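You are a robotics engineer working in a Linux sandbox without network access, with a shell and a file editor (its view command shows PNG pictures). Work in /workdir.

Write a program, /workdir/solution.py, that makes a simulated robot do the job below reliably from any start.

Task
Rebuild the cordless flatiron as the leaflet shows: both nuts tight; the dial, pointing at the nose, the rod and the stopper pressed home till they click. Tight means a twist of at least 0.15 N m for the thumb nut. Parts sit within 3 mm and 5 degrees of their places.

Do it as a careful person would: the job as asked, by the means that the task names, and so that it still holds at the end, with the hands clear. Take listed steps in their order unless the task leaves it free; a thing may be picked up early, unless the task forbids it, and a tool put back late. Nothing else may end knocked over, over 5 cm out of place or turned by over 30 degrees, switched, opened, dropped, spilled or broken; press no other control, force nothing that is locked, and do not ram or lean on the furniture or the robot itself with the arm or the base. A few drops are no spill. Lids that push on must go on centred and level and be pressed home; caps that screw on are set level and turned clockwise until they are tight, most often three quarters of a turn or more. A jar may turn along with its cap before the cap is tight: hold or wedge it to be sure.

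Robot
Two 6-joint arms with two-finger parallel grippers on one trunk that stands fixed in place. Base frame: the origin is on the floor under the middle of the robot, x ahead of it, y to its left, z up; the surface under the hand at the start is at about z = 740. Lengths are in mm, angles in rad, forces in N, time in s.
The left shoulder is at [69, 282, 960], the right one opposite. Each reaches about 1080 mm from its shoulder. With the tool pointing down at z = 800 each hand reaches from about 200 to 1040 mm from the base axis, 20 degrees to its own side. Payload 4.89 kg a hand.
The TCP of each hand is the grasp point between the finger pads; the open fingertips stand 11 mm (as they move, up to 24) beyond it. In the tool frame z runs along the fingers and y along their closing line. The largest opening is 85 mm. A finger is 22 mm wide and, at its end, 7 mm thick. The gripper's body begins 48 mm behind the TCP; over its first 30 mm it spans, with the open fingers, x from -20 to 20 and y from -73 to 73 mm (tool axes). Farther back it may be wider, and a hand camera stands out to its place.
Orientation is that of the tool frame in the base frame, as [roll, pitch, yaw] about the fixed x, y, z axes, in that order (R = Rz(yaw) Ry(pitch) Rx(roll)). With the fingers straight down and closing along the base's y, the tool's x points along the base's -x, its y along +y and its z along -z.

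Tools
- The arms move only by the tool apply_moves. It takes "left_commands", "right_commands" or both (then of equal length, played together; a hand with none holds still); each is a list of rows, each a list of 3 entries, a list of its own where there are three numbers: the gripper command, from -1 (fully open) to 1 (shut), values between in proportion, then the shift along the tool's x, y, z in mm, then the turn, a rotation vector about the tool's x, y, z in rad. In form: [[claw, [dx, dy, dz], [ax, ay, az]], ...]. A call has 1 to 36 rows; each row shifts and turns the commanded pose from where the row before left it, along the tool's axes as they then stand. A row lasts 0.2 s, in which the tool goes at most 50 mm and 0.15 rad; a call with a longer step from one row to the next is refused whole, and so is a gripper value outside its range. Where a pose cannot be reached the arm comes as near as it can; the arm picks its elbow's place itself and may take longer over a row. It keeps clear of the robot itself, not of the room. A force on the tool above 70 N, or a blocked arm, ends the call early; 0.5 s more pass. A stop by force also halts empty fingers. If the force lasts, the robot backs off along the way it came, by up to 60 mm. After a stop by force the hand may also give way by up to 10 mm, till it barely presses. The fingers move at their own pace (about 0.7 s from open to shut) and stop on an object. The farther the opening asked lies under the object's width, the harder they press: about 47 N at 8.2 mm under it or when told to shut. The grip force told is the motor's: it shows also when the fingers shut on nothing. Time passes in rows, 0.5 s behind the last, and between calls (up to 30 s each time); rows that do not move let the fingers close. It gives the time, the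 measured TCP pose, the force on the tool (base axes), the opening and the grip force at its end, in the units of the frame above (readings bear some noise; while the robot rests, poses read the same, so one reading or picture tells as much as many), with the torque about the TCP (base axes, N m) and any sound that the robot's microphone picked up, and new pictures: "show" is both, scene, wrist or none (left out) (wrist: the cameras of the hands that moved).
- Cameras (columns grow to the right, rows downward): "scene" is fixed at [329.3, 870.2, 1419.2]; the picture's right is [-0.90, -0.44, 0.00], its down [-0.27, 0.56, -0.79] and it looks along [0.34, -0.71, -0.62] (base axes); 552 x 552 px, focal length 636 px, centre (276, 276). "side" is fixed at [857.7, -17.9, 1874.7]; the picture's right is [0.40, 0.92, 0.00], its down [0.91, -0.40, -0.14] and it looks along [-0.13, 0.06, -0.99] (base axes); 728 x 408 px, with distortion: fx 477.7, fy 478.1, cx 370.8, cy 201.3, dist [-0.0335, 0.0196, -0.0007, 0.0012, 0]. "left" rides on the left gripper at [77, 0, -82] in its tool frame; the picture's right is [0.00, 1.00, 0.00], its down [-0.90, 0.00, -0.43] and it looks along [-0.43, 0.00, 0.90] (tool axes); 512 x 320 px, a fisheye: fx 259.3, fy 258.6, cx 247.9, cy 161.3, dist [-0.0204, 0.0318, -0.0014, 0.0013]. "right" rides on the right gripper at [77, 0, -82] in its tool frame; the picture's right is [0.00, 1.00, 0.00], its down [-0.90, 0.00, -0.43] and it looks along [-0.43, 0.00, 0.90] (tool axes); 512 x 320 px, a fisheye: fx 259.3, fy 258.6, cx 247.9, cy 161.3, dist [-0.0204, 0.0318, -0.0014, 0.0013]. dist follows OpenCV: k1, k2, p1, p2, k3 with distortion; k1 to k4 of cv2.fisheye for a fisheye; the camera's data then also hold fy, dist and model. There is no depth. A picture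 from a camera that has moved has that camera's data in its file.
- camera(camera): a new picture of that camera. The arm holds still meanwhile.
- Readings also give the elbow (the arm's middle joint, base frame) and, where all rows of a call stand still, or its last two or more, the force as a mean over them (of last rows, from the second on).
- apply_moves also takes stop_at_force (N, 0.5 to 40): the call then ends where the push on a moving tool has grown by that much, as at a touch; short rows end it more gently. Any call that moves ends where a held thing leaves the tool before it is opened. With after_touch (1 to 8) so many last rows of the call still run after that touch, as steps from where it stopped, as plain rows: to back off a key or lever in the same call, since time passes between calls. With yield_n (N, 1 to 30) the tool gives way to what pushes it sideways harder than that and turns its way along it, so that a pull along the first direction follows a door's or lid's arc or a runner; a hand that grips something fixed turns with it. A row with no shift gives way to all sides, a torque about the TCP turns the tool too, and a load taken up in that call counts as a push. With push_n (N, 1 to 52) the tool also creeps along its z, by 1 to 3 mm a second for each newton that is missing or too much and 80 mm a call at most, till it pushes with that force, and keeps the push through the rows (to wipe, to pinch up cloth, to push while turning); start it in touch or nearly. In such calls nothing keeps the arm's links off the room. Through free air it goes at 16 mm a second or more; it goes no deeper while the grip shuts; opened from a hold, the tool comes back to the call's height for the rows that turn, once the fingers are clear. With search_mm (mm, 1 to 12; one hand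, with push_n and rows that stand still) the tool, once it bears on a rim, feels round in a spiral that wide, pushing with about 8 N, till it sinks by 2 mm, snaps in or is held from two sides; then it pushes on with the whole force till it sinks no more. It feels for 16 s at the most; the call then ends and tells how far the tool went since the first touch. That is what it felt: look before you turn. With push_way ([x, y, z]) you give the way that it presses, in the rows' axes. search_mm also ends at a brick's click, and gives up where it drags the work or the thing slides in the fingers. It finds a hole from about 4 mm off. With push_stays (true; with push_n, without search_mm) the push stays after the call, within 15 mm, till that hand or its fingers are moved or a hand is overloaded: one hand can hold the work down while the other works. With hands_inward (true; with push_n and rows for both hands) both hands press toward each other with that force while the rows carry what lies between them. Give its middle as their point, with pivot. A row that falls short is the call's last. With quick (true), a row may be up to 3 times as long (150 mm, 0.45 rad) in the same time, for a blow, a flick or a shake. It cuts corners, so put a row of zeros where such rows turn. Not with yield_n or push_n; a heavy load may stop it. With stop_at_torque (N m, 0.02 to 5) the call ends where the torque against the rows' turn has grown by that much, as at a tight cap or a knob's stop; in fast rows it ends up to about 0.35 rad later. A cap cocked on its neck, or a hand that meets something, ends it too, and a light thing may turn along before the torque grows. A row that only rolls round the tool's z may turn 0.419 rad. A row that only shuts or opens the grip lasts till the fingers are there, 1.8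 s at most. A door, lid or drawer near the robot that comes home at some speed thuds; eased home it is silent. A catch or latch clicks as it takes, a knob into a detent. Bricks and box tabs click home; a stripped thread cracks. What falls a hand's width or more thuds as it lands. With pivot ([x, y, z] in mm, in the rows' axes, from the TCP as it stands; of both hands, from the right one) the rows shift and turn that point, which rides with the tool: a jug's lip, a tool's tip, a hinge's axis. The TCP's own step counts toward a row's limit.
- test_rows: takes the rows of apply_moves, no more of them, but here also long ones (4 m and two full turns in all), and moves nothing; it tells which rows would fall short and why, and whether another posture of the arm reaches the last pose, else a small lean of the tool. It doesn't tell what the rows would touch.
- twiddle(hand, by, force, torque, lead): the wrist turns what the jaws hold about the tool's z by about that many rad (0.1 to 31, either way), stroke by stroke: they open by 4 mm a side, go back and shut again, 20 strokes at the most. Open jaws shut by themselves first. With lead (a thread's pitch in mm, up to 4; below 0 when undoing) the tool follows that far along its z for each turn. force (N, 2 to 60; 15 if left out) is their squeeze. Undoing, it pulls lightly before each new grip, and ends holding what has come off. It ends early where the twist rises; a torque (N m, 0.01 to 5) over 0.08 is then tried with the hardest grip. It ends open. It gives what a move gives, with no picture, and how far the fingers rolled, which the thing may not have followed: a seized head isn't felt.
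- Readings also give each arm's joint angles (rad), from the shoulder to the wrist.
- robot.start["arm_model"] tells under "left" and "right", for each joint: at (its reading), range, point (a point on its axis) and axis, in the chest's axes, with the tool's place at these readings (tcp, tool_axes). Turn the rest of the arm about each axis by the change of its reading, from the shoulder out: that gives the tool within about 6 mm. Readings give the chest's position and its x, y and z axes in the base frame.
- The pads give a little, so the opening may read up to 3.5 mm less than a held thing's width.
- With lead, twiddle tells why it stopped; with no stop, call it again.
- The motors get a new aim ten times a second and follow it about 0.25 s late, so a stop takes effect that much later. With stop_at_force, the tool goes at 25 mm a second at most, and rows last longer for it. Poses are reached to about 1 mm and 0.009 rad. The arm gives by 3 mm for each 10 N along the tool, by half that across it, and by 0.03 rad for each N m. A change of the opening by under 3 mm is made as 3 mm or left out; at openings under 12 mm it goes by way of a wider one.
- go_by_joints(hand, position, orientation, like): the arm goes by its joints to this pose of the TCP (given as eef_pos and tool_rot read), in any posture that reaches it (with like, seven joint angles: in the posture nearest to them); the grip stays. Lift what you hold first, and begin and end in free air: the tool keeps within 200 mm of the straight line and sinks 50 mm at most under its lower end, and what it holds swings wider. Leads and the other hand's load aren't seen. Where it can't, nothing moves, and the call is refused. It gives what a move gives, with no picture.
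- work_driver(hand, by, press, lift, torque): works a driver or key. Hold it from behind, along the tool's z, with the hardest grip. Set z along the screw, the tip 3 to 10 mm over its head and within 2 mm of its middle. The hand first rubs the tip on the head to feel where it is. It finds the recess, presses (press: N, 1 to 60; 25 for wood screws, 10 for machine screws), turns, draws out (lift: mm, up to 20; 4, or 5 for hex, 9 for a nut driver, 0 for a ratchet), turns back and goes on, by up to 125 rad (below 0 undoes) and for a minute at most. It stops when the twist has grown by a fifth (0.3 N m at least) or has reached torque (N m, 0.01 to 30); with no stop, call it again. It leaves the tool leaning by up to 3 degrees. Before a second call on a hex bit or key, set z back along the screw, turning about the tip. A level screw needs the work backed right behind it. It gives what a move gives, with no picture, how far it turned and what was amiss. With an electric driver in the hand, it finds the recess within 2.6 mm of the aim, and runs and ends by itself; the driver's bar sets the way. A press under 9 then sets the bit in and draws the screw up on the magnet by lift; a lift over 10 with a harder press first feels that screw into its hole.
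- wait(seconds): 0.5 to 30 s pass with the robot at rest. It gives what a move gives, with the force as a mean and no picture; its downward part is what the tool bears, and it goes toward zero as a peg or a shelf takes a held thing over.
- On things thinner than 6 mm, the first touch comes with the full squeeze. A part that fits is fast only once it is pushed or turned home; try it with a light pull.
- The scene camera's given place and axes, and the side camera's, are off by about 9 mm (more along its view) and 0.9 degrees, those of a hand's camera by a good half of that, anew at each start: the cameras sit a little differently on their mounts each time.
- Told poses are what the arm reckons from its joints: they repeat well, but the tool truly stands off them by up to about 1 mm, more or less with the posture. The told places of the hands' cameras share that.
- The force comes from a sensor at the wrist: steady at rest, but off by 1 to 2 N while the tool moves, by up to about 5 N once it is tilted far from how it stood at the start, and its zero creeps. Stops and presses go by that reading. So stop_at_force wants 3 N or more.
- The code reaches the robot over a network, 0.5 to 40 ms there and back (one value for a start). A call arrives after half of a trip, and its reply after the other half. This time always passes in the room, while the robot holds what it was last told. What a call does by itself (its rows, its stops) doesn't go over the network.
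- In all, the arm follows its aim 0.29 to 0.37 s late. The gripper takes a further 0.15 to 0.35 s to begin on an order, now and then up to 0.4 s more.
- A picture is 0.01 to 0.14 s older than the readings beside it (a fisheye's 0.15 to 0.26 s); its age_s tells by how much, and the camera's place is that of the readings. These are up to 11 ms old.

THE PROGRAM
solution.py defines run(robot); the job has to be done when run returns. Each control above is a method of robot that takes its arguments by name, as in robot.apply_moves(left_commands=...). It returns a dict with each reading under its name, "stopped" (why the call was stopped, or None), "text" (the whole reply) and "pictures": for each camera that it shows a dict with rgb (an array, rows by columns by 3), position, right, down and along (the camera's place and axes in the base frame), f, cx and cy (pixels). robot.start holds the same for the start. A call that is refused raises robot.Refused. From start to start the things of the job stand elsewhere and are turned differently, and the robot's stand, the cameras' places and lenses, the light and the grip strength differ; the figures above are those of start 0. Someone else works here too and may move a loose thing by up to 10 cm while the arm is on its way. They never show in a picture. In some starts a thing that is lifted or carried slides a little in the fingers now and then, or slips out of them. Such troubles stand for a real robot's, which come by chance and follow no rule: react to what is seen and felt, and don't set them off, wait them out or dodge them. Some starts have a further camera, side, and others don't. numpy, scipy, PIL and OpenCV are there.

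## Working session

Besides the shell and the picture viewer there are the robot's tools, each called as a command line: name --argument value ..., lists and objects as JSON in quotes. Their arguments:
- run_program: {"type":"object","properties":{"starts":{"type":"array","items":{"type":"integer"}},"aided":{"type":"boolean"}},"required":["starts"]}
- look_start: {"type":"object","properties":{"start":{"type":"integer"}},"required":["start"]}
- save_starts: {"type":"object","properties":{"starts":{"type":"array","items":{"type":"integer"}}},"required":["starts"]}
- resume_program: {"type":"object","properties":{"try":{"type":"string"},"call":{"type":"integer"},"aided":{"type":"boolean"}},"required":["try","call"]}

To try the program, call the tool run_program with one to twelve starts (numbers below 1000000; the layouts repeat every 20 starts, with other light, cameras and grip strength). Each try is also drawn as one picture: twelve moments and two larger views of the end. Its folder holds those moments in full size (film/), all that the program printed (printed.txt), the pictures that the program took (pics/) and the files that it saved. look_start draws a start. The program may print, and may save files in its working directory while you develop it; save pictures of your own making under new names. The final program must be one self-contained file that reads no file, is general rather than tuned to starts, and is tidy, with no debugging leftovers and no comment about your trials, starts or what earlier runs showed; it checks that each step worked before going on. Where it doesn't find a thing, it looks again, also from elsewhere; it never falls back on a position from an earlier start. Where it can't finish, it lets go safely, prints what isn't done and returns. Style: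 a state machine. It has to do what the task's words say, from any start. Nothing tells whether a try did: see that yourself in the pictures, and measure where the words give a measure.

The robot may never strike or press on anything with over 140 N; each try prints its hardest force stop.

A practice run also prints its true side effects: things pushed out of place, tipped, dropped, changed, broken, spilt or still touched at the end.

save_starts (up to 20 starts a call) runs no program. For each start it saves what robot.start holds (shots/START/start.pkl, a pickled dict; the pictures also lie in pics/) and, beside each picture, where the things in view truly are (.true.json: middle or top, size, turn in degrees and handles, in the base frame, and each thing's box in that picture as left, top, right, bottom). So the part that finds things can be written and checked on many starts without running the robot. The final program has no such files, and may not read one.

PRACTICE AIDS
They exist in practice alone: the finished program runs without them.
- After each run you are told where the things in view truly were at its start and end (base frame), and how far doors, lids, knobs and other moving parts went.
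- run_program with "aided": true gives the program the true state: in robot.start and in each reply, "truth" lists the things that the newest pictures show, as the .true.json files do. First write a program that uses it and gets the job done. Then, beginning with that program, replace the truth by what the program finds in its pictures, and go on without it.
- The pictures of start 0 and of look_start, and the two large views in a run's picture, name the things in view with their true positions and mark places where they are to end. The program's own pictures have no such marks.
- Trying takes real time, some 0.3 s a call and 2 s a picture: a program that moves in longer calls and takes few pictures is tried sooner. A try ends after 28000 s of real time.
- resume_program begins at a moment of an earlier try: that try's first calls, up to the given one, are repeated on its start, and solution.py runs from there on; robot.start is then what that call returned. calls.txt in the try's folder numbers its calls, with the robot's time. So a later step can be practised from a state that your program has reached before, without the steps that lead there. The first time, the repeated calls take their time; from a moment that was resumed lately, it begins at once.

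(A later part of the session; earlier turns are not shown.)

```bash
cd /workdir/dev; sed -n 215,245p src/70_job.py; cat src/30_vision.py src/35_finding.py
```

```text
            if name not in ("dial", "stopper") and not self.room.find(name, self.overview) and not KINDS[name].loose:
                raise Setback(f"the {name} is nowhere to be seen")
        self.room.add_blocks(self.overview)
        self.room.bare |= cells_near(self.iron, 45)
        self.uncalibrated = list(self.arms)
        return State.CALIBRATE

    def calibrate(self):
        """Views an arm's tray from several sides, to learn its camera and to see the small parts."""
        arm, room = self.uncalibrated[-1], self.room
        self.use(arm)
        target = max(room.trays, key=lambda tray: arm.outward * tray.centre[1]).centre
        views = [view for view in self.overview if view.camera is arm.camera]
        for yaw, back, distance in CALIBRATION_VIEWS:
            poses = (view_pose(target - nearer * X, distance, yaw * DEG, back * DEG) for nearer in range(20, 320, 30))
            views += self.look_from_first(poses, 25)
        things = room.others("leaflet", "rod", "stopper", *TRAYS)
        calibrate(arm.camera, views, things, [room.things["leaflet"]])
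        for name, thing in room.things.items():
            chosen = best_views(views, thing, count=4)
            if thing not in things and chosen and arm.outward * thing.centre[1] > -100:
                room.things[name] = fit(scan(chosen, thing.shape, [thing.pose], 16)[0], chosen, FLAT)
        for name in self.to_do:
            known = room.things.get(name)
            if not known or known.score < 0.55:
                found = room.guesses(name, views[-len(CALIBRATION_VIEWS):], KINDS[name].rests)
                if found and found[0].score > (known.score if known else KINDS[name].least):
                    room.note(name, found[0])
        self.uncalibrated.pop()
        return State.CALIBRATE if self.uncalibrated else State.FIND

# --------------------------------------------------------------------------
# Pictures, and fitting shapes to them
# --------------------------------------------------------------------------

CAMERA_MOUNT = frame((77, 0, -82), (-0.3487, -0.3487, 1.5420))
EDGE_CHANNELS = np.array([[0.30, 0.50, 0.20], [0.8, -0.8, 0.0], [0.3, 0.3, -0.6]], np.float32)


class Camera:
    """What is learnt about a hand camera: its pose on the hand and its colour cast."""

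    def __init__(self):
        self.mount = CAMERA_MOUNT
        self.cast = np.array([0.0, 0.0, 5.0])

    def balance(self, views, points):
        """Takes the colour cast from points that lie mostly on the table's wood."""
        pixels = [(view, *view.project(points[view.shows(points)]).astype(int).T) for view in views]
        casts = np.concatenate([view.tone[rows, columns] for view, columns, rows in pixels]) - WOOD.colour[:3]
        burnt = np.concatenate([view.burnt[rows, columns] for view, columns, rows in pixels])
        self.cast = np.median(casts, axis=0)
        wood = (np.abs(casts - self.cast) < (0.14, 0.1, 0.6)).all(1) & ~burnt
        if wood.any():
            self.cast[:2] = np.median(casts[wood, :2], axis=0)


class View:
    """A hand camera's picture with the pose and opening of the hand that took it."""

    def __init__(self, picture, camera, tool, width, carried=()):
        self.rgb = np.asarray(picture["rgb"])
        self.focal = np.array([picture["f"], picture.get("fy", picture["f"])])
        self.middle = np.array([picture["cx"], picture["cy"]])
        self.lens = np.r_[np.asarray(picture["dist"])[::-1], 1.0]
        self.size = np.array(self.rgb.shape[1::-1])
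        self.camera, self.tool = camera, tool
        self.fingers = Thing(finger_shape(round(width)), tool)
        self.carried = carried
        self._orientations = {}

    @property
    def pose(self):
        return self.tool @ self.camera.mount

    @property
    def eye(self):
        return self.pose[:3, 3]

    def project(self, points):
        pose = self.pose
        local = (points - pose[:3, 3]) @ pose[:3, :3]
        radial = length(local[..., :2]) + 1e-9
        angle = np.arctan2(radial, local[..., 2])
        bent = angle * np.polyval(self.lens, np.minimum(angle, 1.3) ** 2)
        return local[..., :2] * (bent / radial)[..., None] * self.focal + self.middle

    def ground(self, pixels, z):
        """Where the rays through these pixels come down to the height z."""
        flat = (np.asarray(pixels, float) - self.middle) / self.focal
        bent = angle = length(flat)
        for _ in range(4):
            angle = bent / np.polyval(self.lens, angle ** 2)
        local = np.concatenate([unit(flat) * np.sin(angle)[..., None], np.cos(angle)[..., None]], -1)
        rays = local @ self.pose[:3, :3].T
        return self.eye + rays * ((z - self.eye[2]) / np.minimum(rays[..., 2], -0.05))[..., None]

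    def scale(self, point):
        """Pixels per mm at that point."""
        return self.focal[0] / length(point - self.eye)

    def inside(self, pixels, border=4):
        return (((pixels > border) & (pixels < self.size - 1 - border)).all(-1)
                & (length((pixels - self.middle) / self.focal) < 1.0))

    def shows(self, points, others=()):
        """Which points lie in the picture with nothing in front of them."""
        seen = self.inside(self.project(points))
        for thing, margin in [(near, 2.0) for near in (self.fingers, *self.carried)] + [(other, 0.0) for other in others]:
            seen[seen] = ~thing.hides(points[seen], self.eye, margin)
        return seen

    def silhouette(self, things, margin=0):
        """The pixels that these things cover, grown by so many."""
        covered = np.zeros(self.rgb.shape[:2], np.uint8)
        for thing in things:
            for cloud in thing.shape.clouds:
                pixels = self.project(moved(thing.pose, cloud))
                pixels = pixels[length((pixels - self.middle) / self.focal) < 1.4]
                if len(pixels):
                    cv2.fillConvexPoly(covered, cv2.convexHull(pixels.round().astype(np.int32)), 1)
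        return cv2.dilate(covered, disc(margin)) > 0

    @cached_property
    def open_pixels(self):
        """The pixels that show the room, not the fingers or the lens's rim."""
        pixels = np.indices(self.size).T
        return self.inside(pixels, 1) & ~self.silhouette([self.fingers, *self.carried], 12)

    @cached_property
    def tone(self):
        """The logarithms of red over green, of blue over green, and of green."""
        logs = np.log(cv2.GaussianBlur(self.rgb.astype(np.float32), (0, 0), 1.0) + 6)
        return logs @ np.array([[1, 0, 0], [-1, -1, 1], [0, 1, 0]], np.float32)

    @cached_property
    def burnt(self):
        """The pixels whose red is overexposed."""
        return cv2.blur(self.rgb[..., 0], (3, 3)) > 246

    @cached_property
    def colours(self):
        """The tone without cast and overexposure, and fourthly how much lighter it is than the table nearby."""
        tone = self.tone - self.camera.cast.astype(np.float32)
        lightness = tone[..., 2] + 0.7 * tone[..., 1] + 0.35  # alike for wood and felt, and near zero
        table = (self.open_pixels & (np.abs(lightness) < 0.42)).astype(np.float32)
        nearby = cv2.GaussianBlur(table * lightness, (0, 0), 20) / (cv2.GaussianBlur(table, (0, 0), 20) + 0.02)
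        warm = np.minimum(-0.6 * tone[self.burnt, 1], WOOD.colour[0])
        tone[self.burnt, 0] = np.maximum(tone[self.burnt, 0], warm)
        tone[(self.rgb[..., 1] > 240) & (self.rgb[..., 2] > 222), :2] = NEUTRAL.colour[:2]
        return np.dstack([tone, lightness - nearby])

    def likeness(self, paint):
        """How much each pixel looks like this paint, from 0 to 1."""
        misfit = (self.colours - np.float32(paint.colour)) / np.float32(paint.spread)
        return 1 / (1 + (misfit * misfit).sum(2) ** 3)

    def bumps(self, clear):
        """How much lighter small spots are than the grey around them, as is the top of a grey thing on felt."""
        grey = cv2.erode(clear * (self.likeness(NEUTRAL) > 0.5), disc(2))
        near, wide = (cv2.GaussianBlur(grey * self.tone[..., 2], (0, 0), blur)
                      / (cv2.GaussianBlur(grey, (0, 0), blur) + 1e-4) for blur in (3.5, 9))
        return grey * np.clip(near - wide, -0.1, 0.1)

    def slopes(self, blur):
        """The colour gradient along columns and along rows."""
        image = cv2.GaussianBlur(self.rgb.astype(np.float32) @ EDGE_CHANNELS.T, (0, 0), blur)
        return [cv2.Scharr(image, cv2.CV_32F, dx, 1 - dx, scale=1 / 32) for dx in (1, 0)]

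    @cached_property
    def fine_slopes(self):
        return self.slopes(0.6)

    @cached_property
    def grain(self):
        """The gradient that noise alone makes."""
        return max(0.5, float(np.median(length(self.fine_slopes[0][::3, ::3]))))

    def orientations(self, blur):
        """Edge directions as doubled angles; long where an edge is distinct."""
        if blur not in self._orientations:
            gx, gy = self.slopes(blur)
            xx, yy, xy = (gx * gx).sum(2), (gy * gy).sum(2), (gx * gy).sum(2)
            floor = (2.0 * self.grain / blur) ** 2 + 0.5 * cv2.GaussianBlur(xx + yy, (0, 0), 2 * blur)
            self._orientations[blur] = np.stack([xx - yy, 2 * xy], -1) / (xx + yy + floor)[..., None]
        return self._orientations[blur]


def disc(radius):
    return cv2.getStructuringElement(cv2.MORPH_ELLIPSE, (2 * round(radius) + 1,) * 2)


def sample(image, pixels, kind=cv2.INTER_LINEAR):
    return cv2.remap(image, np.asarray(pixels, np.float32), None, kind)


def outline(view, thing):
    """The edges that face the camera: points, pixels, normals, pixel lengths, and which must show."""
    points, steps, left, right, is_mark = thing.shape.edges
    eye = moved(inverse(thing.pose), view.eye)
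    sight = unit(eye - points)
    facing_left, facing_right = (sight * left).sum(1), (sight * right).sum(1)
    sure = (facing_left * facing_right < 0) | (is_mark & (facing_left > 0.15))
    crease = (np.minimum(facing_left, facing_right) > 0.2) & ((left * right).sum(1) < 0.5)
    keep = np.flatnonzero(sure | crease)
    if len(thing.shape.solids) > 1:
        keep = keep[~thing.shape.hides(points[keep] + 1.5 * sight[keep], eye, -0.02)]
    points = moved(thing.pose, points[keep])
    pixels = view.project(points)
    along = (view.project(points + 0.1 * steps[keep] @ thing.pose[:3, :3].T) - pixels) * 10
    return points, pixels, unit(along[:, ::-1] * (1, -1)), length(along), sure[keep]


class Matches:
    """The picture's edges that lie within `reach` pixels of a thing's outline."""

    def __init__(self, view, thing, others, reach):
        points, pixels, normals, sizes, sure = outline(view, thing)
        seen = view.shows(points + 1.5 * unit(view.eye - points), others)
        self.view = view
        self.expected = np.minimum(sizes, 3.0)[sure].sum()
        self.points, self.sure, self.weights = points[seen], sure[seen], np.minimum(sizes[seen], 3.0)
        pixels, normals = pixels[seen], normals[seen]
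        self.slopes = np.stack([((view.project(self.points + 0.1 * axis) - pixels) * normals).sum(1) * 10
                                for axis in (X, Y, Z)], 1)
        self.offsets = self.strengths = np.zeros((0, 3))
        if seen.any():
            self._scan(pixels, normals, reach)

    def _scan(self, pixels, normals, reach):
        """Keeps the three strongest edges along each normal."""
        steps = np.arange(-reach - 0.5, reach + 0.6, 0.5)
        grid = pixels[:, None] + steps[:, None] * normals[:, None]
        gx, gy = (sample(slope, grid, cv2.INTER_CUBIC) for slope in self.view.fine_slopes)
        nx, ny = normals[:, None, :1], normals[:, None, 1:]
        across, along = length(gx * nx + gy * ny), length(gy * nx - gx * ny)
        before, here, after = across[:, :-2], across[:, 1:-1], across[:, 2:]
        peaks = np.where((here > before) & (here >= after), np.maximum(here - along[:, 1:-1], 0), 0)
        places = steps[1:-1] + np.clip(0.25 * (after - before) / (2 * here - before - after + 1e-6), -0.3, 0.3)
        best = np.argsort(-peaks, axis=1)[:, :3]
        self.offsets, self.strengths = np.take_along_axis(places, best, 1), np.take_along_axis(peaks, best, 1)

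    def rows(self, about):
        """Pixels of offset per shift and turn of the thing, in the axes of the pose `about`."""
        turning = np.cross(self.points - about[:3, 3], self.slopes)
        return np.hstack([self.slopes @ about[:3, :3], turning @ about[:3, :3]])

    def choose(self, expected, spread):
        """The likeliest edge for each piece: its offset and how far to trust it (0 to 1)."""
        nearness = np.exp(-0.5 * ((self.offsets - expected[:, None]) / spread) ** 2)
        pick = np.arange(len(nearness)), np.argmax(nearness * self.strengths, axis=1)
        strength = self.strengths[pick]
        floor = 2.0 * self.view.grain + 0.15 * self.strengths[:, 0]
        return self.offsets[pick], nearness[pick] * strength ** 2 / (strength ** 2 + floor ** 2)


def solve(matches, rows, prior_offset, prior_spread, reach):
    """Robust least squares for a step that brings outlines onto the pictures' edges."""
    stiffness = 1 / np.asarray(prior_spread, float) ** 2
    step = np.zeros(len(stiffness))
    for spread in np.geomspace(max(0.6 * reach, 0.8), max(0.2 * reach, 0.7), 5):
        normal, right_side = np.diag(stiffness), -stiffness * prior_offset
        for match, row in zip(matches, rows):
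            offsets, trust = match.choose(row @ step, spread)
            weighted = row.T * (trust * match.weights * np.where(match.sure, 1.0, 0.4))
            normal += weighted @ row
            right_side += weighted @ offsets
        step = np.linalg.solve(normal, right_side)
    return step


def support(thing, views, others=()):
    """The share of the thing's outline that the pictures show as edges."""
    found = seen = whole = 0.0
    for view in views:
        match = Matches(view, thing, others, 2.0)
        trust = match.choose(np.zeros(len(match.points)), 0.8)[1]
        found += (trust * match.weights)[match.sure].sum()
        seen += match.weights[match.sure].sum()
        whole = max(whole, match.expected if len(match.points) else 0.0)
    return found / max(seen, 0.3 * whole, 10.0)


FLAT = (30, 30, 0.02, 1e-4, 1e-4, 0.5)
STANDING = (30, 30, 1, 1e-4, 1e-4, 0.5)
SEATED = (1, 1, 1, 0.01, 0.01, 0.1)
FREE = (10, 10, 10, 0.3, 0.3, 0.3)
AS_GRIPPED = (3, 0.5, 0.03, 1e-4, 1e-4, 0.1)
BETWEEN_PADS = (5, 0.5, 5, 0.01, 0.2, 0.05)


def fit(thing, views, freedom, others=(), reaches=(5, 3, 2), axes=np.eye(3)):
    """The thing moved onto its edges; `freedom` tells how far it may shift and turn in these axes."""
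    fitted = Thing(thing.shape, thing.pose)
    total = np.zeros(6)
    for reach in reaches:
        about = frame(fitted.centre, axes)
        matches = [Matches(view, fitted, others, reach) for view in views]
        step = solve(matches, [match.rows(about) for match in matches], total, freedom, reach)
        fitted.pose = about @ frame(step[:3], step[3:]) @ inverse(about) @ fitted.pose
        total += step
    fitted.score = support(fitted, views, others)
    return fitted


def likeliest(things):
    return max(things, key=lambda thing: thing.score)


def evidence(thing, views):
    """The length of edge that the thing explains; it tells apart ways of lying that share an outline."""
    return (thing.score - 0.25) * sum(Matches(view, thing, (), 1.0).expected for view in views)


def settle(thing, views, usual, wider, jolts, others=(), axes=np.eye(3), gain=0.12):
    """Fits the thing within its usual freedom, unless it fits clearly better within the wider one."""
    plain = fit(thing, views, usual, others, (8, 4, 3, 2), axes)
    about = frame(plain.centre, axes)
    starts = [plain.pose] + [about @ jolt @ inverse(about) @ plain.pose for jolt in jolts if plain.score < 0.6]
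    free = likeliest(fit(Thing(thing.shape, pose), views, wider, others, (8, 5, 3, 2), axes) for pose in starts)
    return free if free.score > plain.score + gain else plain


def agreement(view, thing, shifts):
    """How well the picture's edges run along the thing's outline, for each shift over the table."""
    size = thing.shape.radius * view.scale(thing.centre)
    blur = 1.0 if size < 25 else 1.5 if size < 45 else 2.0 if size < 110 else 3.0
    points, pixels, normals, sizes, sure = outline(view, thing)
    used = np.flatnonzero(sure)[::1 + sure.sum() // 120]
    points, pixels, (nx, ny), weights = points[used], pixels[used], normals[used].T, np.sqrt(sizes[used])
    motion = np.stack([view.project(points + axis) - pixels for axis in (X, Y)], 1)
    seen = sample(view.orientations(blur), pixels[:, None] + shifts[:, :2] @ motion)
    wanted = np.stack([nx * nx - ny * ny, 2 * nx * ny], 1) * (weights / weights.sum())[:, None]
    return np.einsum("psk,pk->s", seen, wanted.astype(np.float32))


def scan(views, shape, poses, radius, keep=3):
    """Slides each pose over the table by up to `radius`; returns those that meet most edges."""
    steps = np.linspace(-radius, radius, max(21, int(0.7 * radius)))
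    shifts = box(steps, steps, [0])
    shifts = shifts[length(shifts) <= radius]
    results = []
    for pose in poses:
        scores = np.mean([agreement(view, Thing(shape, pose), shifts) for view in views], axis=0)
        results.append(Thing(shape, shifted(pose, shifts[scores.argmax()]), scores.max()))
    best = []
    for result in sorted(results, key=lambda thing: -thing.score):
        if len(best) < keep and all(gap(result.pose, other.pose)[1] > 0.4 for other in best):
            best.append(result)
    return best


def sighting(view, thing, others, radius):
    """Matches for a thing that this view may show up to `radius` mm off its place."""
    seen = fit(scan([view], thing.shape, [thing.pose], radius)[0], [view], FLAT, others, (4, 2))
    match = Matches(view, seen, others, 2)
    displaced = match.points - moved(thing.pose @ inverse(seen.pose), match.points)
    match.offsets = match.offsets + (match.slopes * displaced).sum(1, keepdims=True)
    match.weights = match.weights * (seen.score > 0.3)
    return match


def calibrate(camera, views, things, others):
    """Finds the camera's true pose on the hand from views of things that lie flat.

    Moves the things to where they then appear and returns by how much they all rose.
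    """
    spreads = np.r_[[5] * 3, [0.012] * 3, 3, [30, 30, 0.3] * len(things)]
    total = np.zeros(len(spreads))
    pairs = [(view, index) for view in views for index, thing in enumerate(things)
             if view.shows(thing.corners, others).mean() > 0.7]
    for radius, reach in ((18, 25), (8, 6), (0, 2.5), (0, 2)):
        matches, rows = [], []
        for view, index in pairs:
            thing, around = things[index], things[:index] + things[index + 1:] + others
            match = sighting(view, thing, around, radius) if radius else Matches(view, thing, around, reach)
            row = np.zeros((len(match.points), len(spreads)))
            own = match.rows(frame(thing.centre))
            row[:, :6], row[:, 6] = -match.rows(view.pose), own[:, 2]
            row[:, 7 + 3 * index:10 + 3 * index] = own[:, [0, 1, 5]]
            matches.append(match)
            rows.append(row)
        step = solve(matches, rows, total, spreads, reach)
        total += step
        camera.mount = camera.mount @ frame(step[:3], step[3:6])
        for thing, (dx, dy, yaw) in zip(things, step[7:].reshape(-1, 3)):
            thing.pose = shifted(turned(thing.pose, yaw * Z, thing.centre), (dx, dy, step[6]))
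    return total[6]


# --------------------------------------------------------------------------
# Finding things: colour tells where to try, edges tell whether it is there
# --------------------------------------------------------------------------

CELL = 4.0
GRID = np.stack(np.meshgrid(np.arange(200, 1240, CELL), np.arange(-800, 800, CELL), [0.0], indexing="ij"), -1)[:, :, 0]


def cell_of(point):
    return tuple(np.clip(np.round((point - GRID[0, 0])[:2] / CELL).astype(int), 0, np.array(GRID.shape[:2]) - 1))


def cells_near(thing, margin):
    """The cells within the margin of a thing; of a tray, only the rim and the blocks count."""
    cells = GRID + (thing.corners[:, 2].min() + TRAY_FLOOR + 3.5) * Z
    return thing.distance(cells.reshape(-1, 3), margin).reshape(GRID.shape[:2]) < margin


def chart(views, paint, z, known=()):
    """For each cell at the height z, the share of views that show the paint there (with no paint: a bump)."""
    painted, shown = np.zeros((2, *GRID.shape[:2]), np.float32)
    for view in views:
        pixels = view.project(GRID + z * Z)
        weight = view.scale(GRID + z * Z) ** 2
        clear = (view.open_pixels & ~view.silhouette(known, 3)).astype(np.float32)
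        painted += weight * sample(clear * view.likeness(paint) if paint else view.bumps(clear), pixels)
        shown += weight * sample(clear, pixels)
    return painted / (shown + 0.05)


def footprint(thing, margin=0.0):
    """The cells under a thing that stands at the origin, as a square kernel."""
    half = int((length(thing.corners[:, :2]).max() + 50) / CELL) + 1
    cells = np.zeros((2 * half + 1,) * 2, np.uint8)
    for solid in thing.shape.solids:
        corners = moved(thing.pose, solid)[:, 1::-1] / CELL + half
        cv2.fillConvexPoly(cells, cv2.convexHull(corners.round().astype(np.int32)), 1)
    return cv2.dilate(cells, disc(margin / CELL)).astype(np.float32)


def blobs(share, shape, poses, allowed):
    """Yields, best first, the places where a chart shows the shape's footprint, with the poses that suit each."""
    scores = []
    for pose in poses:
        inner, edge, near, far = (footprint(Thing(shape, pose), margin) for margin in (0, 4, 16, 48))
        zones = ((inner, 1.0), (near - edge, -0.8), (far - near, -0.5 * (shape.radius < 35)))
        scores.append(cv2.filter2D(share, -1, sum(weight * zone / zone.sum() for zone, weight in zones)))
    scores = np.array(scores)
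    best = scores.max(0) * allowed
    while best.max() > 0.03:
        cell = np.unravel_index(best.argmax(), best.shape)
        suited = (scores[:, *cell] > 0.8 * best[cell]) | (shape.radius < 50)
        yield GRID[cell], best[cell], list(itertools.compress(poses, suited))
        best[length(GRID - GRID[cell]) < max(0.7 * shape.radius, 16)] = 0


def best_views(views, thing, others=(), count=3):
    """The views that show the thing largest and least hidden."""
    skin = moved(thing.pose, thing.shape.skin[::1 + len(thing.shape.skin) // 40])
    shares = [view.shows(skin + 3 * unit(view.eye - skin), others).mean() for view in views]
    ranked = sorted(zip(shares, views), key=lambda pair: -pair[0] ** 3 * pair[1].scale(thing.centre))
    return [view for share, view in ranked[:count] if share > 0.3]


def shows_chamfer(gasket, view):
    """Whether the mouth of the gasket's hole looks widened by the chamfer that its underside has."""
    pose, radii = fit(gasket, [view], FLAT).pose, np.arange(3.2, 7.5, 0.2)
    rings = view.project(moved(pose, [circle(radius, GASKET.high[2], sides=24) for radius in radii]))
    light = sample(view.rgb[..., :2].sum(2, dtype=np.float32), rings, cv2.INTER_CUBIC) + 1
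    shade = np.abs(1 - light[:-5] / light[-5:].mean(0)).mean(1)
    return 0.2 * shade.sum() > 1.4 * shade[0]


def resting(shape, turn, yaw=0.0, place=(0, 0, 0)):
    """The pose of a shape that lies on the place, turned so and then by yaw."""
    pose = frame(turn=yaw * Z) @ frame(turn=turn) @ frame(-shape.centre)
    return shifted(pose, place - moved(pose, shape.corners)[:, 2].min() * Z)


def rest_poses(kind, rests):
    """The ways a thing may lie at the origin, in steps of yaw that move its outline by a few mm."""
    poses = []
    for turn in rests:
        period = kind.period if abs(frame(turn=turn)[2, 2]) > 0.99 else 2 * np.pi
        count = max(1, round(period / np.clip(7 / kind.shape.radius, 4 * DEG, 18 * DEG)))
        poses += [resting(kind.shape, turn, yaw) for yaw in (np.arange(count) / count - 0.5) * period]
    return poses
```

```bash
cd /workdir/dev; cat src/60_planning.py; cat src/40_arm.py; cat drop.py
```

```text
# --------------------------------------------------------------------------
# Choosing grasps and viewpoints
# --------------------------------------------------------------------------

# The gap between each open finger and the part, the sideways slack to everything else, and what that costs.
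LEEWAYS = ((9, 5, 0), (6, 3, 1), (4, 2, 2.5), (2.5, 1, 5), (2, 0, 9))


def leeway(room, arm, tool, width, ignore):
    """The opening with which the hand can come down to this pose or leave it, and its cost (inf if none)."""
    def clear(shift, opening):
        return room.clearance(arm, shifted(tool, shift), opening, ignore=ignore) > 0.5

    if clear(0 * Z, width):
        side = unit(tool[:3, 1] * (1, 1, 0))
        nudges = [a * side + b * np.cross(Z, side) for a in (1, -1) for b in (1, -1)]
        for space, slack, cost in LEEWAYS:
            opening = min(width + 2 * space, FULL_OPENING)
            if all(clear(shift, opening) for shift in [slack * nudge for nudge in nudges] + [12 * Z, 30 * Z, 55 * Z]):
                return opening, cost
    return width + 4, np.inf


def strain(arm, tool):
    """A cost for wrist angles far from the easy ones."""
    yaw, lean = attitude(tool)
    return 0.5 * wrapped(yaw - arm.heading(tool)) ** 2 + (np.inf if length(lean) > 56 * DEG else length(lean))


def cheapest(options, surcharge):
    """The (cost, option) that is least once the slow `surcharge` is added, or (inf, None)."""
    best = (np.inf, None)
    for cost, option in sorted(options, key=lambda pair: pair[0]):
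        if cost >= best[0]:
            break
        best = min(best, (cost + surcharge(option), option), key=lambda pair: pair[0])
    return best


def choose_release(room, arm, name, grasp_pose, width, goals):
    """The cost and tool pose that best put the part at one of the goals, each a (cost, pose)."""
    tools = [(cost + strain(arm, goal @ grasp_pose), goal @ grasp_pose) for cost, goal in goals]
    return cheapest(tools, lambda tool: 0.5 * leeway(room, arm, tool, width, (name,))[1])


def grasping_tool(thing, grasp):
    tip = frame(fingertip(grasp.width) * Z)
    return thing.pose @ grasp.pose @ tip @ frame(-abs(grasp.cant) * grasp.width * 0.7 * Z, grasp.cant * X) @ inverse(tip)


def choose_grasp(room, arm, name, candidates, goals, ignore=()):
    """The grasp with which the part can best be taken and put at one of the goals, or None."""
    thing = room.things[name]

    def surcharge(grasp):
        cost = leeway(room, arm, grasping_tool(thing, grasp), grasp.width, (name, *ignore))[1]
        return cost if cost == np.inf else cost + choose_release(room, arm, name, grasp.pose, grasp.width, goals)[0]

    level = [grasp for grasp in candidates if abs(thing.pose[2, :3] @ grasp.pose[:3, 1]) < 0.15]
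    return cheapest([(grasp.cost + strain(arm, grasping_tool(thing, grasp)), grasp) for grasp in level], surcharge)[1]


def choose_nudge(room, arm, name, ignore=()):
    """The poses between which the shut fingertips can best push the part into the open, or None."""
    thing, openness, ignore = room.things[name], room.openness(name), (name, *ignore)
    foot, top = thing.corners[:, 2].min(), thing.corners[:, 2].max()
    options = []
    for yaw, height, aside, flip in itertools.product(ANY_YAW, (2.5, 6.5, 12.5), (0, 5, -5), (0, 180)):
        ahead, left = frame(turn=yaw * DEG * Z)[:3, :2].T
        behind = ((thing.centre - thing.corners) @ ahead).max() + 15
        tip = (thing.centre - behind * ahead + aside * left) * (1, 1, 0) + (foot + height) * Z
        start = tool_pose(tip + fingertip(0) * Z, (yaw + flip) * DEG)
        for way in (20, 35, 50) if foot + height < top - 2.5 else ():
            gain = min(openness[cell_of(thing.centre + way * ahead)], thing.shape.radius + 25)
            cost = strain(arm, start) + 0.1 * way + 0.5 * height + abs(aside) - gain
            options.append((cost, (start, shifted(start, (way + 4) * ahead))))

    def part_room(shift):
        return room.room_for(Thing(thing.shape, shifted(thing.pose, shift + 2 * Z)), ignore)

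    def surcharge(option):
        start, end = option
        shifts = np.linspace(0, (end - start)[:3, 3], 7)
        clear = (all(room.clearance(arm, shifted(start, shift), 0, ignore=ignore) > 1 for shift in [*shifts, 25 * Z])
                 and all(part_room(shift) > min(part_room(0 * Z), 0) - 1 for shift in shifts))
        return 0 if clear else np.inf

    return cheapest(options, surcharge)[1]


def choose_brace(room, arm, point, away):
    """A pose in which the shut fingertips rest on the point and the hand leans outward and away from the other."""
    options = []
    for lean, share, flip in itertools.product((35, 42, 50), (0, 0.5, 1, 2), (1, -1)):
        side = unit(arm.outward * Y + share * away)
        tool = tool_pose(point, np.arctan2(*(-flip * side[1::-1]))) @ frame(turn=flip * -lean * DEG * Y)
        tool = tool @ frame((-flip * 11, 0, -fingertip(0)))
        free = min(room.clearance(arm, tool, 0, ignore=("soleplate",), spare=1),
                   room.clearance(arm, tool @ frame(-75 * Z), 0, spare=1))
        options.append((free - 3 * strain(arm, tool), tool))
    worth, tool = max(options, key=lambda option: option[0])
    if worth < 0:
        raise Setback("there is no room to steady the iron")
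    return tool


def view_pose(target, distance, yaw=0.0, back=0.0, off_axis=0.0):
    """The tool pose whose camera has the target in view; `back` leans the camera toward looking straight down."""
    tool = tool_pose((0, 0, 0), yaw) @ frame(turn=back * Y)
    ahead = distance * np.array([0, np.sin(off_axis), np.cos(off_axis)])
    return shifted(tool, target - moved(tool @ CAMERA_MOUNT, ahead))


def viewpoints_around(thing):
    distance = 135 + thing.shape.radius
    return [view_pose(thing.centre, distance + farther, yaw * DEG, back * DEG, off_axis * DEG)
            for farther in (0, 70) for yaw in (0, 50, -50, 100, -100)
            for back, off_axis in ((0, -12), (0, 12), (25, 15))]


def viewpoints_beside(tool, side):
    """Poses to one side for a hand that holds something and is to stay turned as it is."""
    return [shifted(tool, shift) for shift in box((-50, 0, 50, 100), side * np.array([90, 130, 170]), [0])]


def choose_viewpoints(room, arm, thing, candidates, count=2):
    """Clear poses that show much of the thing, large, and from different sides."""
    skin = moved(thing.pose, thing.shape.skin[::1 + len(thing.shape.skin) // 80])
    others = [other for other in room.others(*TRAYS) if other is not thing]
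    options = []
    for tool in candidates:
        if room.clearance(arm, tool, arm.width, arm.load, spare=1) > 12:
            view = arm.preview(tool)
            sights = unit(view.eye - skin)
            worth = (0.05 + view.shows(skin + 3 * sights, others).mean()) ** 2 * view.scale(thing.centre)
            options.append((worth, unit(sights.mean(0)), tool))
    chosen, here = [], arm.aim
    while options and len(chosen) < count:
        _, sight, here = max(options, key=lambda option: option[0] / (4 + len(arm.line(here, option[2])) * ROW_TIME))
        options = [(worth * min(1.0, length(other - sight) / 0.55) ** 2, other, tool) for worth, other, tool in options]
        chosen.append(here)
    return chosen


# --------------------------------------------------------------------------
# The arms
# --------------------------------------------------------------------------

ROWS_PER_CALL = 36
ROW_TIME = 0.2
FULL_OPENING = 85.0
LINK_RADIUS = 52.0
HAND_BULK = ((0, 30, -70), (0, -30, -70), (60, 0, -105), (0, 0, -150))


class Setback(Exception):
    """A step did not work out; the state machine recovers and tries again."""


class Arm:
    """One arm with its hand and camera: its kinematics, and the calls that move it."""

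    def __init__(self, robot, side):
        self.robot, self.side = robot, side
        self.outward = 1 if side == "left" else -1
        self.camera = Camera()
        self.reading = robot.start
        self.aim = self.tool
        self.opening = FULL_OPENING
        self.load = None
        self.clicked = False
        self.rest = tool_pose((370, self.outward * 345, 1040))
        self.partner = None

        model = robot.start["arm_model"][side]
        points, across = np.array(model["point"]), np.array(model["axis"][1])
        self.base = points[0] + robot.start["chest position"]
        self.upper = length(np.cross(points[3] - points[1], across))
        self.fore = length(np.cross(points[4] - points[3], across))
        self.sideways = (points[5] - points[0]) @ across
        self.wrist = length(np.cross(points[6] - points[5], model["axis"][6]))
        self.hand = abs((model["tcp"] - points[5]) @ model["axis"][6])
        self.ranges = np.array(model["range"])[[1, 3, 4, 6]]

    def _read(self, name):
        return np.array(self.reading[f"{self.side}_{name}"], float)

    @property
    def tool(self):
        return frame(self._read("eef_pos"), Rotation.from_euler("xyz", self._read("tool_rot")).as_matrix())

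    @property
    def width(self):
        return float(self._read("width"))

    @property
    def squeeze(self):
        return float(self._read("finger_force"))

    @property
    def force(self):
        return self._read("force")

    @property
    def torque(self):
        return self._read("wrist_torque")

    def heading(self, tool):
        offset = (tool[:3, 3] - self.hand * tool[:3, 2] - self.base)[:2]
        return np.arctan2(offset[1], offset[0]) - np.arcsin(np.clip(self.sideways / length(offset), -1, 1))

    def links(self, tool, spare=0.0):
        """Points along the wrist and forearm at this pose, or None if it is out of reach."""
        heading = self.heading(tool)
        ahead, left = frame(turn=heading * Z)[:3, :2].T
        along = tool[:3, 2]
        wrist_axis = unit(np.cross(along, left))
        third = tool[:3, 3] - self.hand * along
        second = third - self.wrist * wrist_axis
        first = second - self.sideways * left
        out, up = (first - self.base) @ ahead, first[2] - self.base[2]
        span = np.hypot(out, up)
        if not 220 < span < self.upper + self.fore - 8 - 10 * spare or abs(along @ left) > 0.8 - 0.1 * spare:
            return None
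        elbow = np.arccos((span ** 2 - self.upper ** 2 - self.fore ** 2) / (2 * self.upper * self.fore))
        shoulder = np.arctan2(out, up) - np.arctan2(self.fore * np.sin(elbow), self.upper + self.fore * np.cos(elbow))
        pitch = shoulder + elbow + np.arctan2(wrist_axis[2], wrist_axis @ ahead)
        roll = np.arctan2(tool[:3, 1] @ wrist_axis, -tool[:3, 0] @ wrist_axis)
        joints, margin = np.array([shoulder, elbow, pitch, roll]), 0.02 + 0.08 * spare
        if (joints < self.ranges[:, 0] + margin).any() or (joints > self.ranges[:, 1] - margin).any():
            return None
        bend = self.base + self.upper * (np.sin(shoulder) * ahead + np.cos(shoulder) * Z)
        return np.array([third + 40 * along, third - 20 * along, (third + second) / 2, second - 20 * wrist_axis,
                         (first + second) / 2, first + 20 * self.outward * left, *np.linspace(first, bend, 6)])

    def room_to_partner(self, tool):
        """How far this arm, at that pose, stays from the other one."""
        mine, theirs = (np.concatenate([points for points in (moved(pose, HAND_BULK), arm.links(pose)) if points is not None])
                        for arm, pose in ((self, tool), (self.partner, self.partner.aim)))
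        return length(mine[:, None] - theirs).min() - 2 * LINK_RADIUS

    def line(self, start, end, speed=235.0, turn_rate=0.7):
        """Poses a row apart from start to end, turning the way that the last joint allows."""
        ends = []
        for pose in (start, end):
            (yaw, lean), heading = attitude(pose), self.heading(pose)
            ends.append(np.r_[pose[:3, 3], heading + wrapped(yaw - heading), lean])
        change = ends[1] - ends[0]
        count = int(max(length(change[:3]) / speed, length(change[3:]) / turn_rate) / ROW_TIME) + 1
        while True:
            poses = [tool_pose(s[:3], s[3], s[4:]) for s in np.linspace(*ends, count + 1)]
            if max(gap(*pair)[1] for pair in itertools.pairwise(poses)) < 0.149:
                return poses[1:]
            count += 1 + count // 10

    def _send(self, steps, **options):
        claw = float(np.clip(1 - 2 * self.opening / FULL_OPENING, -1, 1))
        rows = [[claw, step[:3, 3].tolist(), turn_of(step).tolist()] for step in steps]
        self.reading = self.robot.apply_moves(**{f"{self.side}_commands": rows}, **options)
        self.clicked |= any(sound in self.reading["text"] for sound in ("snap", "click"))
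        return self.reading["stopped"] or ("out of reach" if "out of reach" in self.reading["text"] else None)

    def follow(self, poses, settle=0, **options):
        """Moves through the poses; returns why it stopped short, or None."""
        poses = list(poses) + [poses[-1]] * settle
        for first in range(0, len(poses), ROWS_PER_CALL):
            chunk = [self.aim] + poses[first:first + ROWS_PER_CALL]
            stopped = self._send([inverse(a) @ b for a, b in itertools.pairwise(chunk)], **options)
            if stopped:
                self.aim = self._nearest_on(chunk) if "row's line" in stopped else self.tool
                return stopped
            self.aim = chunk[-1]
        return None

    def _nearest_on(self, poses):
        """The place on a path where the tool has got to."""
        here, options = self.tool[:3, 3], []
        for start, end in itertools.pairwise(poses):
            step = end[:3, 3] - start[:3, 3]
            options.append(shifted(start, step * np.clip((here - start[:3, 3]) @ step / (step @ step + 1e-9), 0, 1)))
        return min(options, key=lambda pose: length(pose[:3, 3] - here))

    def slide(self, goal, speed=235.0, **options):
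        return self.follow(self.line(self.aim, goal, speed), **options)

    def stay(self, rows=1, **options):
        stopped = self._send([np.eye(4)] * rows, **options)
        if stopped or options:
            self.aim = self.tool
        return stopped

    def trim(self):
        """In free air the reading strays little from the aim: the rest is an error in `aim`."""
        error = inverse(self.aim) @ self.tool
        shift, turn = error[:3, 3], turn_of(error)
        self.aim = self.aim @ frame(shift - 0.8 * np.clip(shift, -1, 1), turn - 0.8 * np.clip(turn, -0.008, 0.008))

    def home_in(self, goal):
        """Takes out, sideways, what the joints' friction leaves of the way to a goal just reached."""
        for _ in range(3):
            error = (goal - self.tool)[:3, 3] * (1, 1, 0)
            if length(error) < 0.35:
                break
            self.follow([shifted(self.aim, 0.7 * error)])

    def lower(self, height, speed, force):
        """Goes straight down until the TCP is at that height; tells whether it met something first."""
        return bool(self.slide(shifted(self.aim, (height - self.aim[2, 3]) * Z), speed, stop_at_force=force))

    def bear_down(self, force, rows=3, **options):
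        """Sinks until the hand pushes straight down with that force."""
        return self.stay(rows, push_n=force, push_way=(-self.aim[2, :3]).tolist(), **options)

    def rise(self, by, speed=100.0):
        return self.slide(shifted(self.aim, by * Z), speed)

    def twiddle(self, **options):
        self.reading = self.robot.twiddle(hand=self.side, **options)
        self.aim, self.opening = self.tool, self.width
        return self.reading["text"]

    def set_opening(self, opening):
        self.opening = float(np.clip(opening, 0, FULL_OPENING))
        return self.stay()

    def picture(self):
        shot = self.robot.camera(camera=self.side)["pictures"][self.side]
        return View(shot, self.camera, self.tool, self.width)

    def preview(self, tool):
        """The geometry of a picture not yet taken."""
        carried = [] if self.load is None else [Thing(self.load.shape, tool @ self.load.pose)]
        return View(self.robot.start["pictures"][self.side], self.camera, tool, self.width, carried)




# ---- development logging
import pickle,time as _t,traceback,re
np.set_printoptions(precision=1,suppress=True,linewidth=200)
_L=[]; _P=[]; _TR={}
TN={'soleplate':'soleplate','skirt':'iron skirt','tank':'water tank','heel block':'heel block','handle':'iron handle','dial':'thermostat dial','gasket':'steam gasket','front nut':'thumb nut','rear nut':'thumb nut','rod':'anti-scale rod','stopper':'filler stopper'}
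def log(*a):
    with open('log.txt','a') as f: print(*[round(float(x),2) if isinstance(x,(float,np.floating)) else x for x in a],file=f)
def ps(T): return f"{T[:3,3]} r{turn_of(T)/DEG}"
class Spy:
    def __init__(s,r): s.r=r; s.start=r.start; s.Refused=r.Refused; s.n=0; s.t=0; s.job=None; s.state=''
    def __getattr__(s,name):
        def call(**k):
            s.n+=1; r=getattr(s.r,name)(**k); s.t=r.get('time',s.t)
            if r.get('truth'): _TR['last']=r['truth']
            if name=='camera':
                a=s.job.arms[k['camera']=='right']; p=dict(r['pictures'][a.side]); p.update(rgb=cv2.imencode('.png',p['rgb'])[1],n=s.n,state=s.state,name=(s.job.to_do or [''])[0],cam=a.side,tool=a.tool,width=a.width,truth=r.get('truth'),mount=a.camera.mount,cast=a.camera.cast,load=None if a.load is None else a.load.pose,things={n:(t.pose,t.score,t.shape is FITTINGS_TRAY) for n,t in s.job.room.things.items()},built=s.job.room.built); _P.append(p)
            else:
                h=k.get('hand') or ('left' if 'left_commands' in k else 'right'); o={a:b for a,b in k.items() if 'commands' not in a and a not in('hand','push_way')}
                extra=[l for l in r['text'].split('\n') if not re.match(r'(time|left_|right_|chest|\w+ joints allow|truth)',l)]
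                rows=k.get(h+'_commands',[]); still=len(rows)==1 and not any(rows[0][1])
                if o or extra or still: log(f'    [{s.n}]',o or '','z',r[h+'_eef_pos'][2],'F',np.array(r[h+'_force']),'w',r[h+'_width'],'g',r[h+'_finger_force'],re.sub(r'; the commanded pose[^|]*| \(\w+ hand\)|the force on the tool changed by as much as was asked','',' | '.join(extra))[:400])
            return r
        return call
def _truth(name,c,R=np.eye(3)):
    t=[t for t in _TR.get('last',[]) if t['name']==TN[name]]
    if not t: return ''
    t=min(t,key=lambda t:length(t['centre']-c)); return f"err {(c-t['centre'])@R} true yaw {t['yaw']} tilt {t['tilt']}"
def _wrap(name,after=None,state=False):
    f=getattr(Job,name)
    def g(self,*a,**k):
        if state: self.robot.state=name; log(f'[{self.robot.n}] t={self.robot.t:.0f} cpu={_t.process_time():.0f}',name.upper(),(self.to_do or [''])[0],self.arm.side[0])
        try: r=f(self,*a,**k)
        except (Setback,self.robot.Refused) as e:
            if state: log('  SETBACK',name,e)
            raise
        if after: after(self,r)
        return r
    setattr(Job,name,g)
def _found(j,r):
    if r is State.SEARCH: log('  SETBACK find (missing)')
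    if r is State.PLAN: t=j.room.things[j.name]; log('  found',t.centre,'yaw',yaw_of(t.pose)/DEG,'tilt',np.arccos(np.clip(t.pose[2,2],-1,1))/DEG,'score',t.score,_truth(j.name,t.centre))
for _s in State:
    if _s is not State.DONE: _wrap(_s.name.lower(),{'FIND':_found}.get(_s.name),True)
_wrap('plan',lambda j,r:log('  plan NUDGE from',j.step.push[0][:3,3],'by',(j.step.push[1]-j.step.push[0])[:3,3]) if r is State.NUDGE else log('  plan',j.step.purpose.name,'pitch',j.step.grasp.pitch,'cost',j.step.grasp.cost,'yaw',attitude(grasping_tool(j.room.things[j.name],j.step.grasp))[0]/DEG,'lee',leeway(j.room,j.arm,grasping_tool(j.room.things[j.name],j.step.grasp),j.step.grasp.width,(j.name,))[1]))
_wrap('check_load',lambda j,r:log('  load',moved(j.arm.load.pose,j.arm.load.shape.centre)-moved(inverse(j.step.grasp.pose),j.arm.load.shape.centre),'r',turn_of(j.arm.load.pose@j.step.grasp.pose)/DEG,j.arm.load.score,_truth(j.name,moved(j.arm.tool@j.arm.load.pose,j.arm.load.shape.centre),j.arm.tool[:3,:3])))
_wrap('find_on_iron',lambda j,r:log('  seated',ps(inverse(j.seat)@r.pose),r.score,_truth(j.name,r.centre)))
_wrap('locate_iron',lambda j,r:log('  iron',j.iron.pose[:3,3],yaw_of(j.iron.pose)/DEG,j.iron.score,_truth('soleplate',moved(j.iron.pose,SOLEPLATE.centre))))
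def run(robot):
    spy=Spy(robot); job=spy.job=Job(spy)
    try: job.run()
    except Exception: log(traceback.format_exc()); print(traceback.format_exc()[-300:])
    pickle.dump(_P,open('views.pkl','wb'))

# ---- development: lets parts fall on purpose, to practise the recoveries
import random
_send0=Arm._send; _DROPS=None; P_DROP=dict.fromkeys(PARTS,.55); P_DROP.update(gasket=.8,soleplate=0); P_NUDGE=.12
def _send(self,steps,**o):
    j=self.robot.job
    if self.load and self.robot.state=='mount' and not o and len(steps)>4 and j.name in _DROPS and random.random()<.5:
        _DROPS.remove(j.name); k=random.randint(0,len(steps)-4); steps=steps[:k+4]
        rows=[[float(np.clip(1-2*(self.opening if i<k else self.width+6)/85,-1,1)),s[:3,3].tolist(),turn_of(s).tolist()] for i,s in enumerate(steps)]
        self.reading=self.robot.apply_moves(**{f"{self.side}_commands":rows}); _send0(self,[np.eye(4)])
        return f'DROPPED at {moved(inverse(j.iron.pose),self.tool[:3,3]).round()}'
    return _send0(self,steps,**o)
Arm._send=_send
_plan0=Job.plan
def _plan(self):
    global _DROPS,_NUDGES
    if _DROPS is None:
        random.seed(int(self.iron.pose[0,3]*100)); _DROPS={n for n in PARTS if random.random()<P_DROP[n]}; _NUDGES={n for n in PARTS if n!='soleplate' and random.random()<P_NUDGE*(3 if n in('stopper','rod') else 1)}
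    if self.name in _NUDGES: _NUDGES.remove(self.name); self.step.spurned=(None,None)
    return _plan0(self)
Job.plan=_plan
_fin0=Job.finish
def _fin(self):
    if len(self.to_do)>1 and self.name in('gasket','dial','stopper')+NUTS and not self.arm.load:
        log('  SETBACK finish GIVEN UP'); print('given up:',self.name); self.room.things.pop(self.to_do.pop(0),None); self.step=Step(); return State.FIND
    return _fin0(self)
Job.finish=_fin
```

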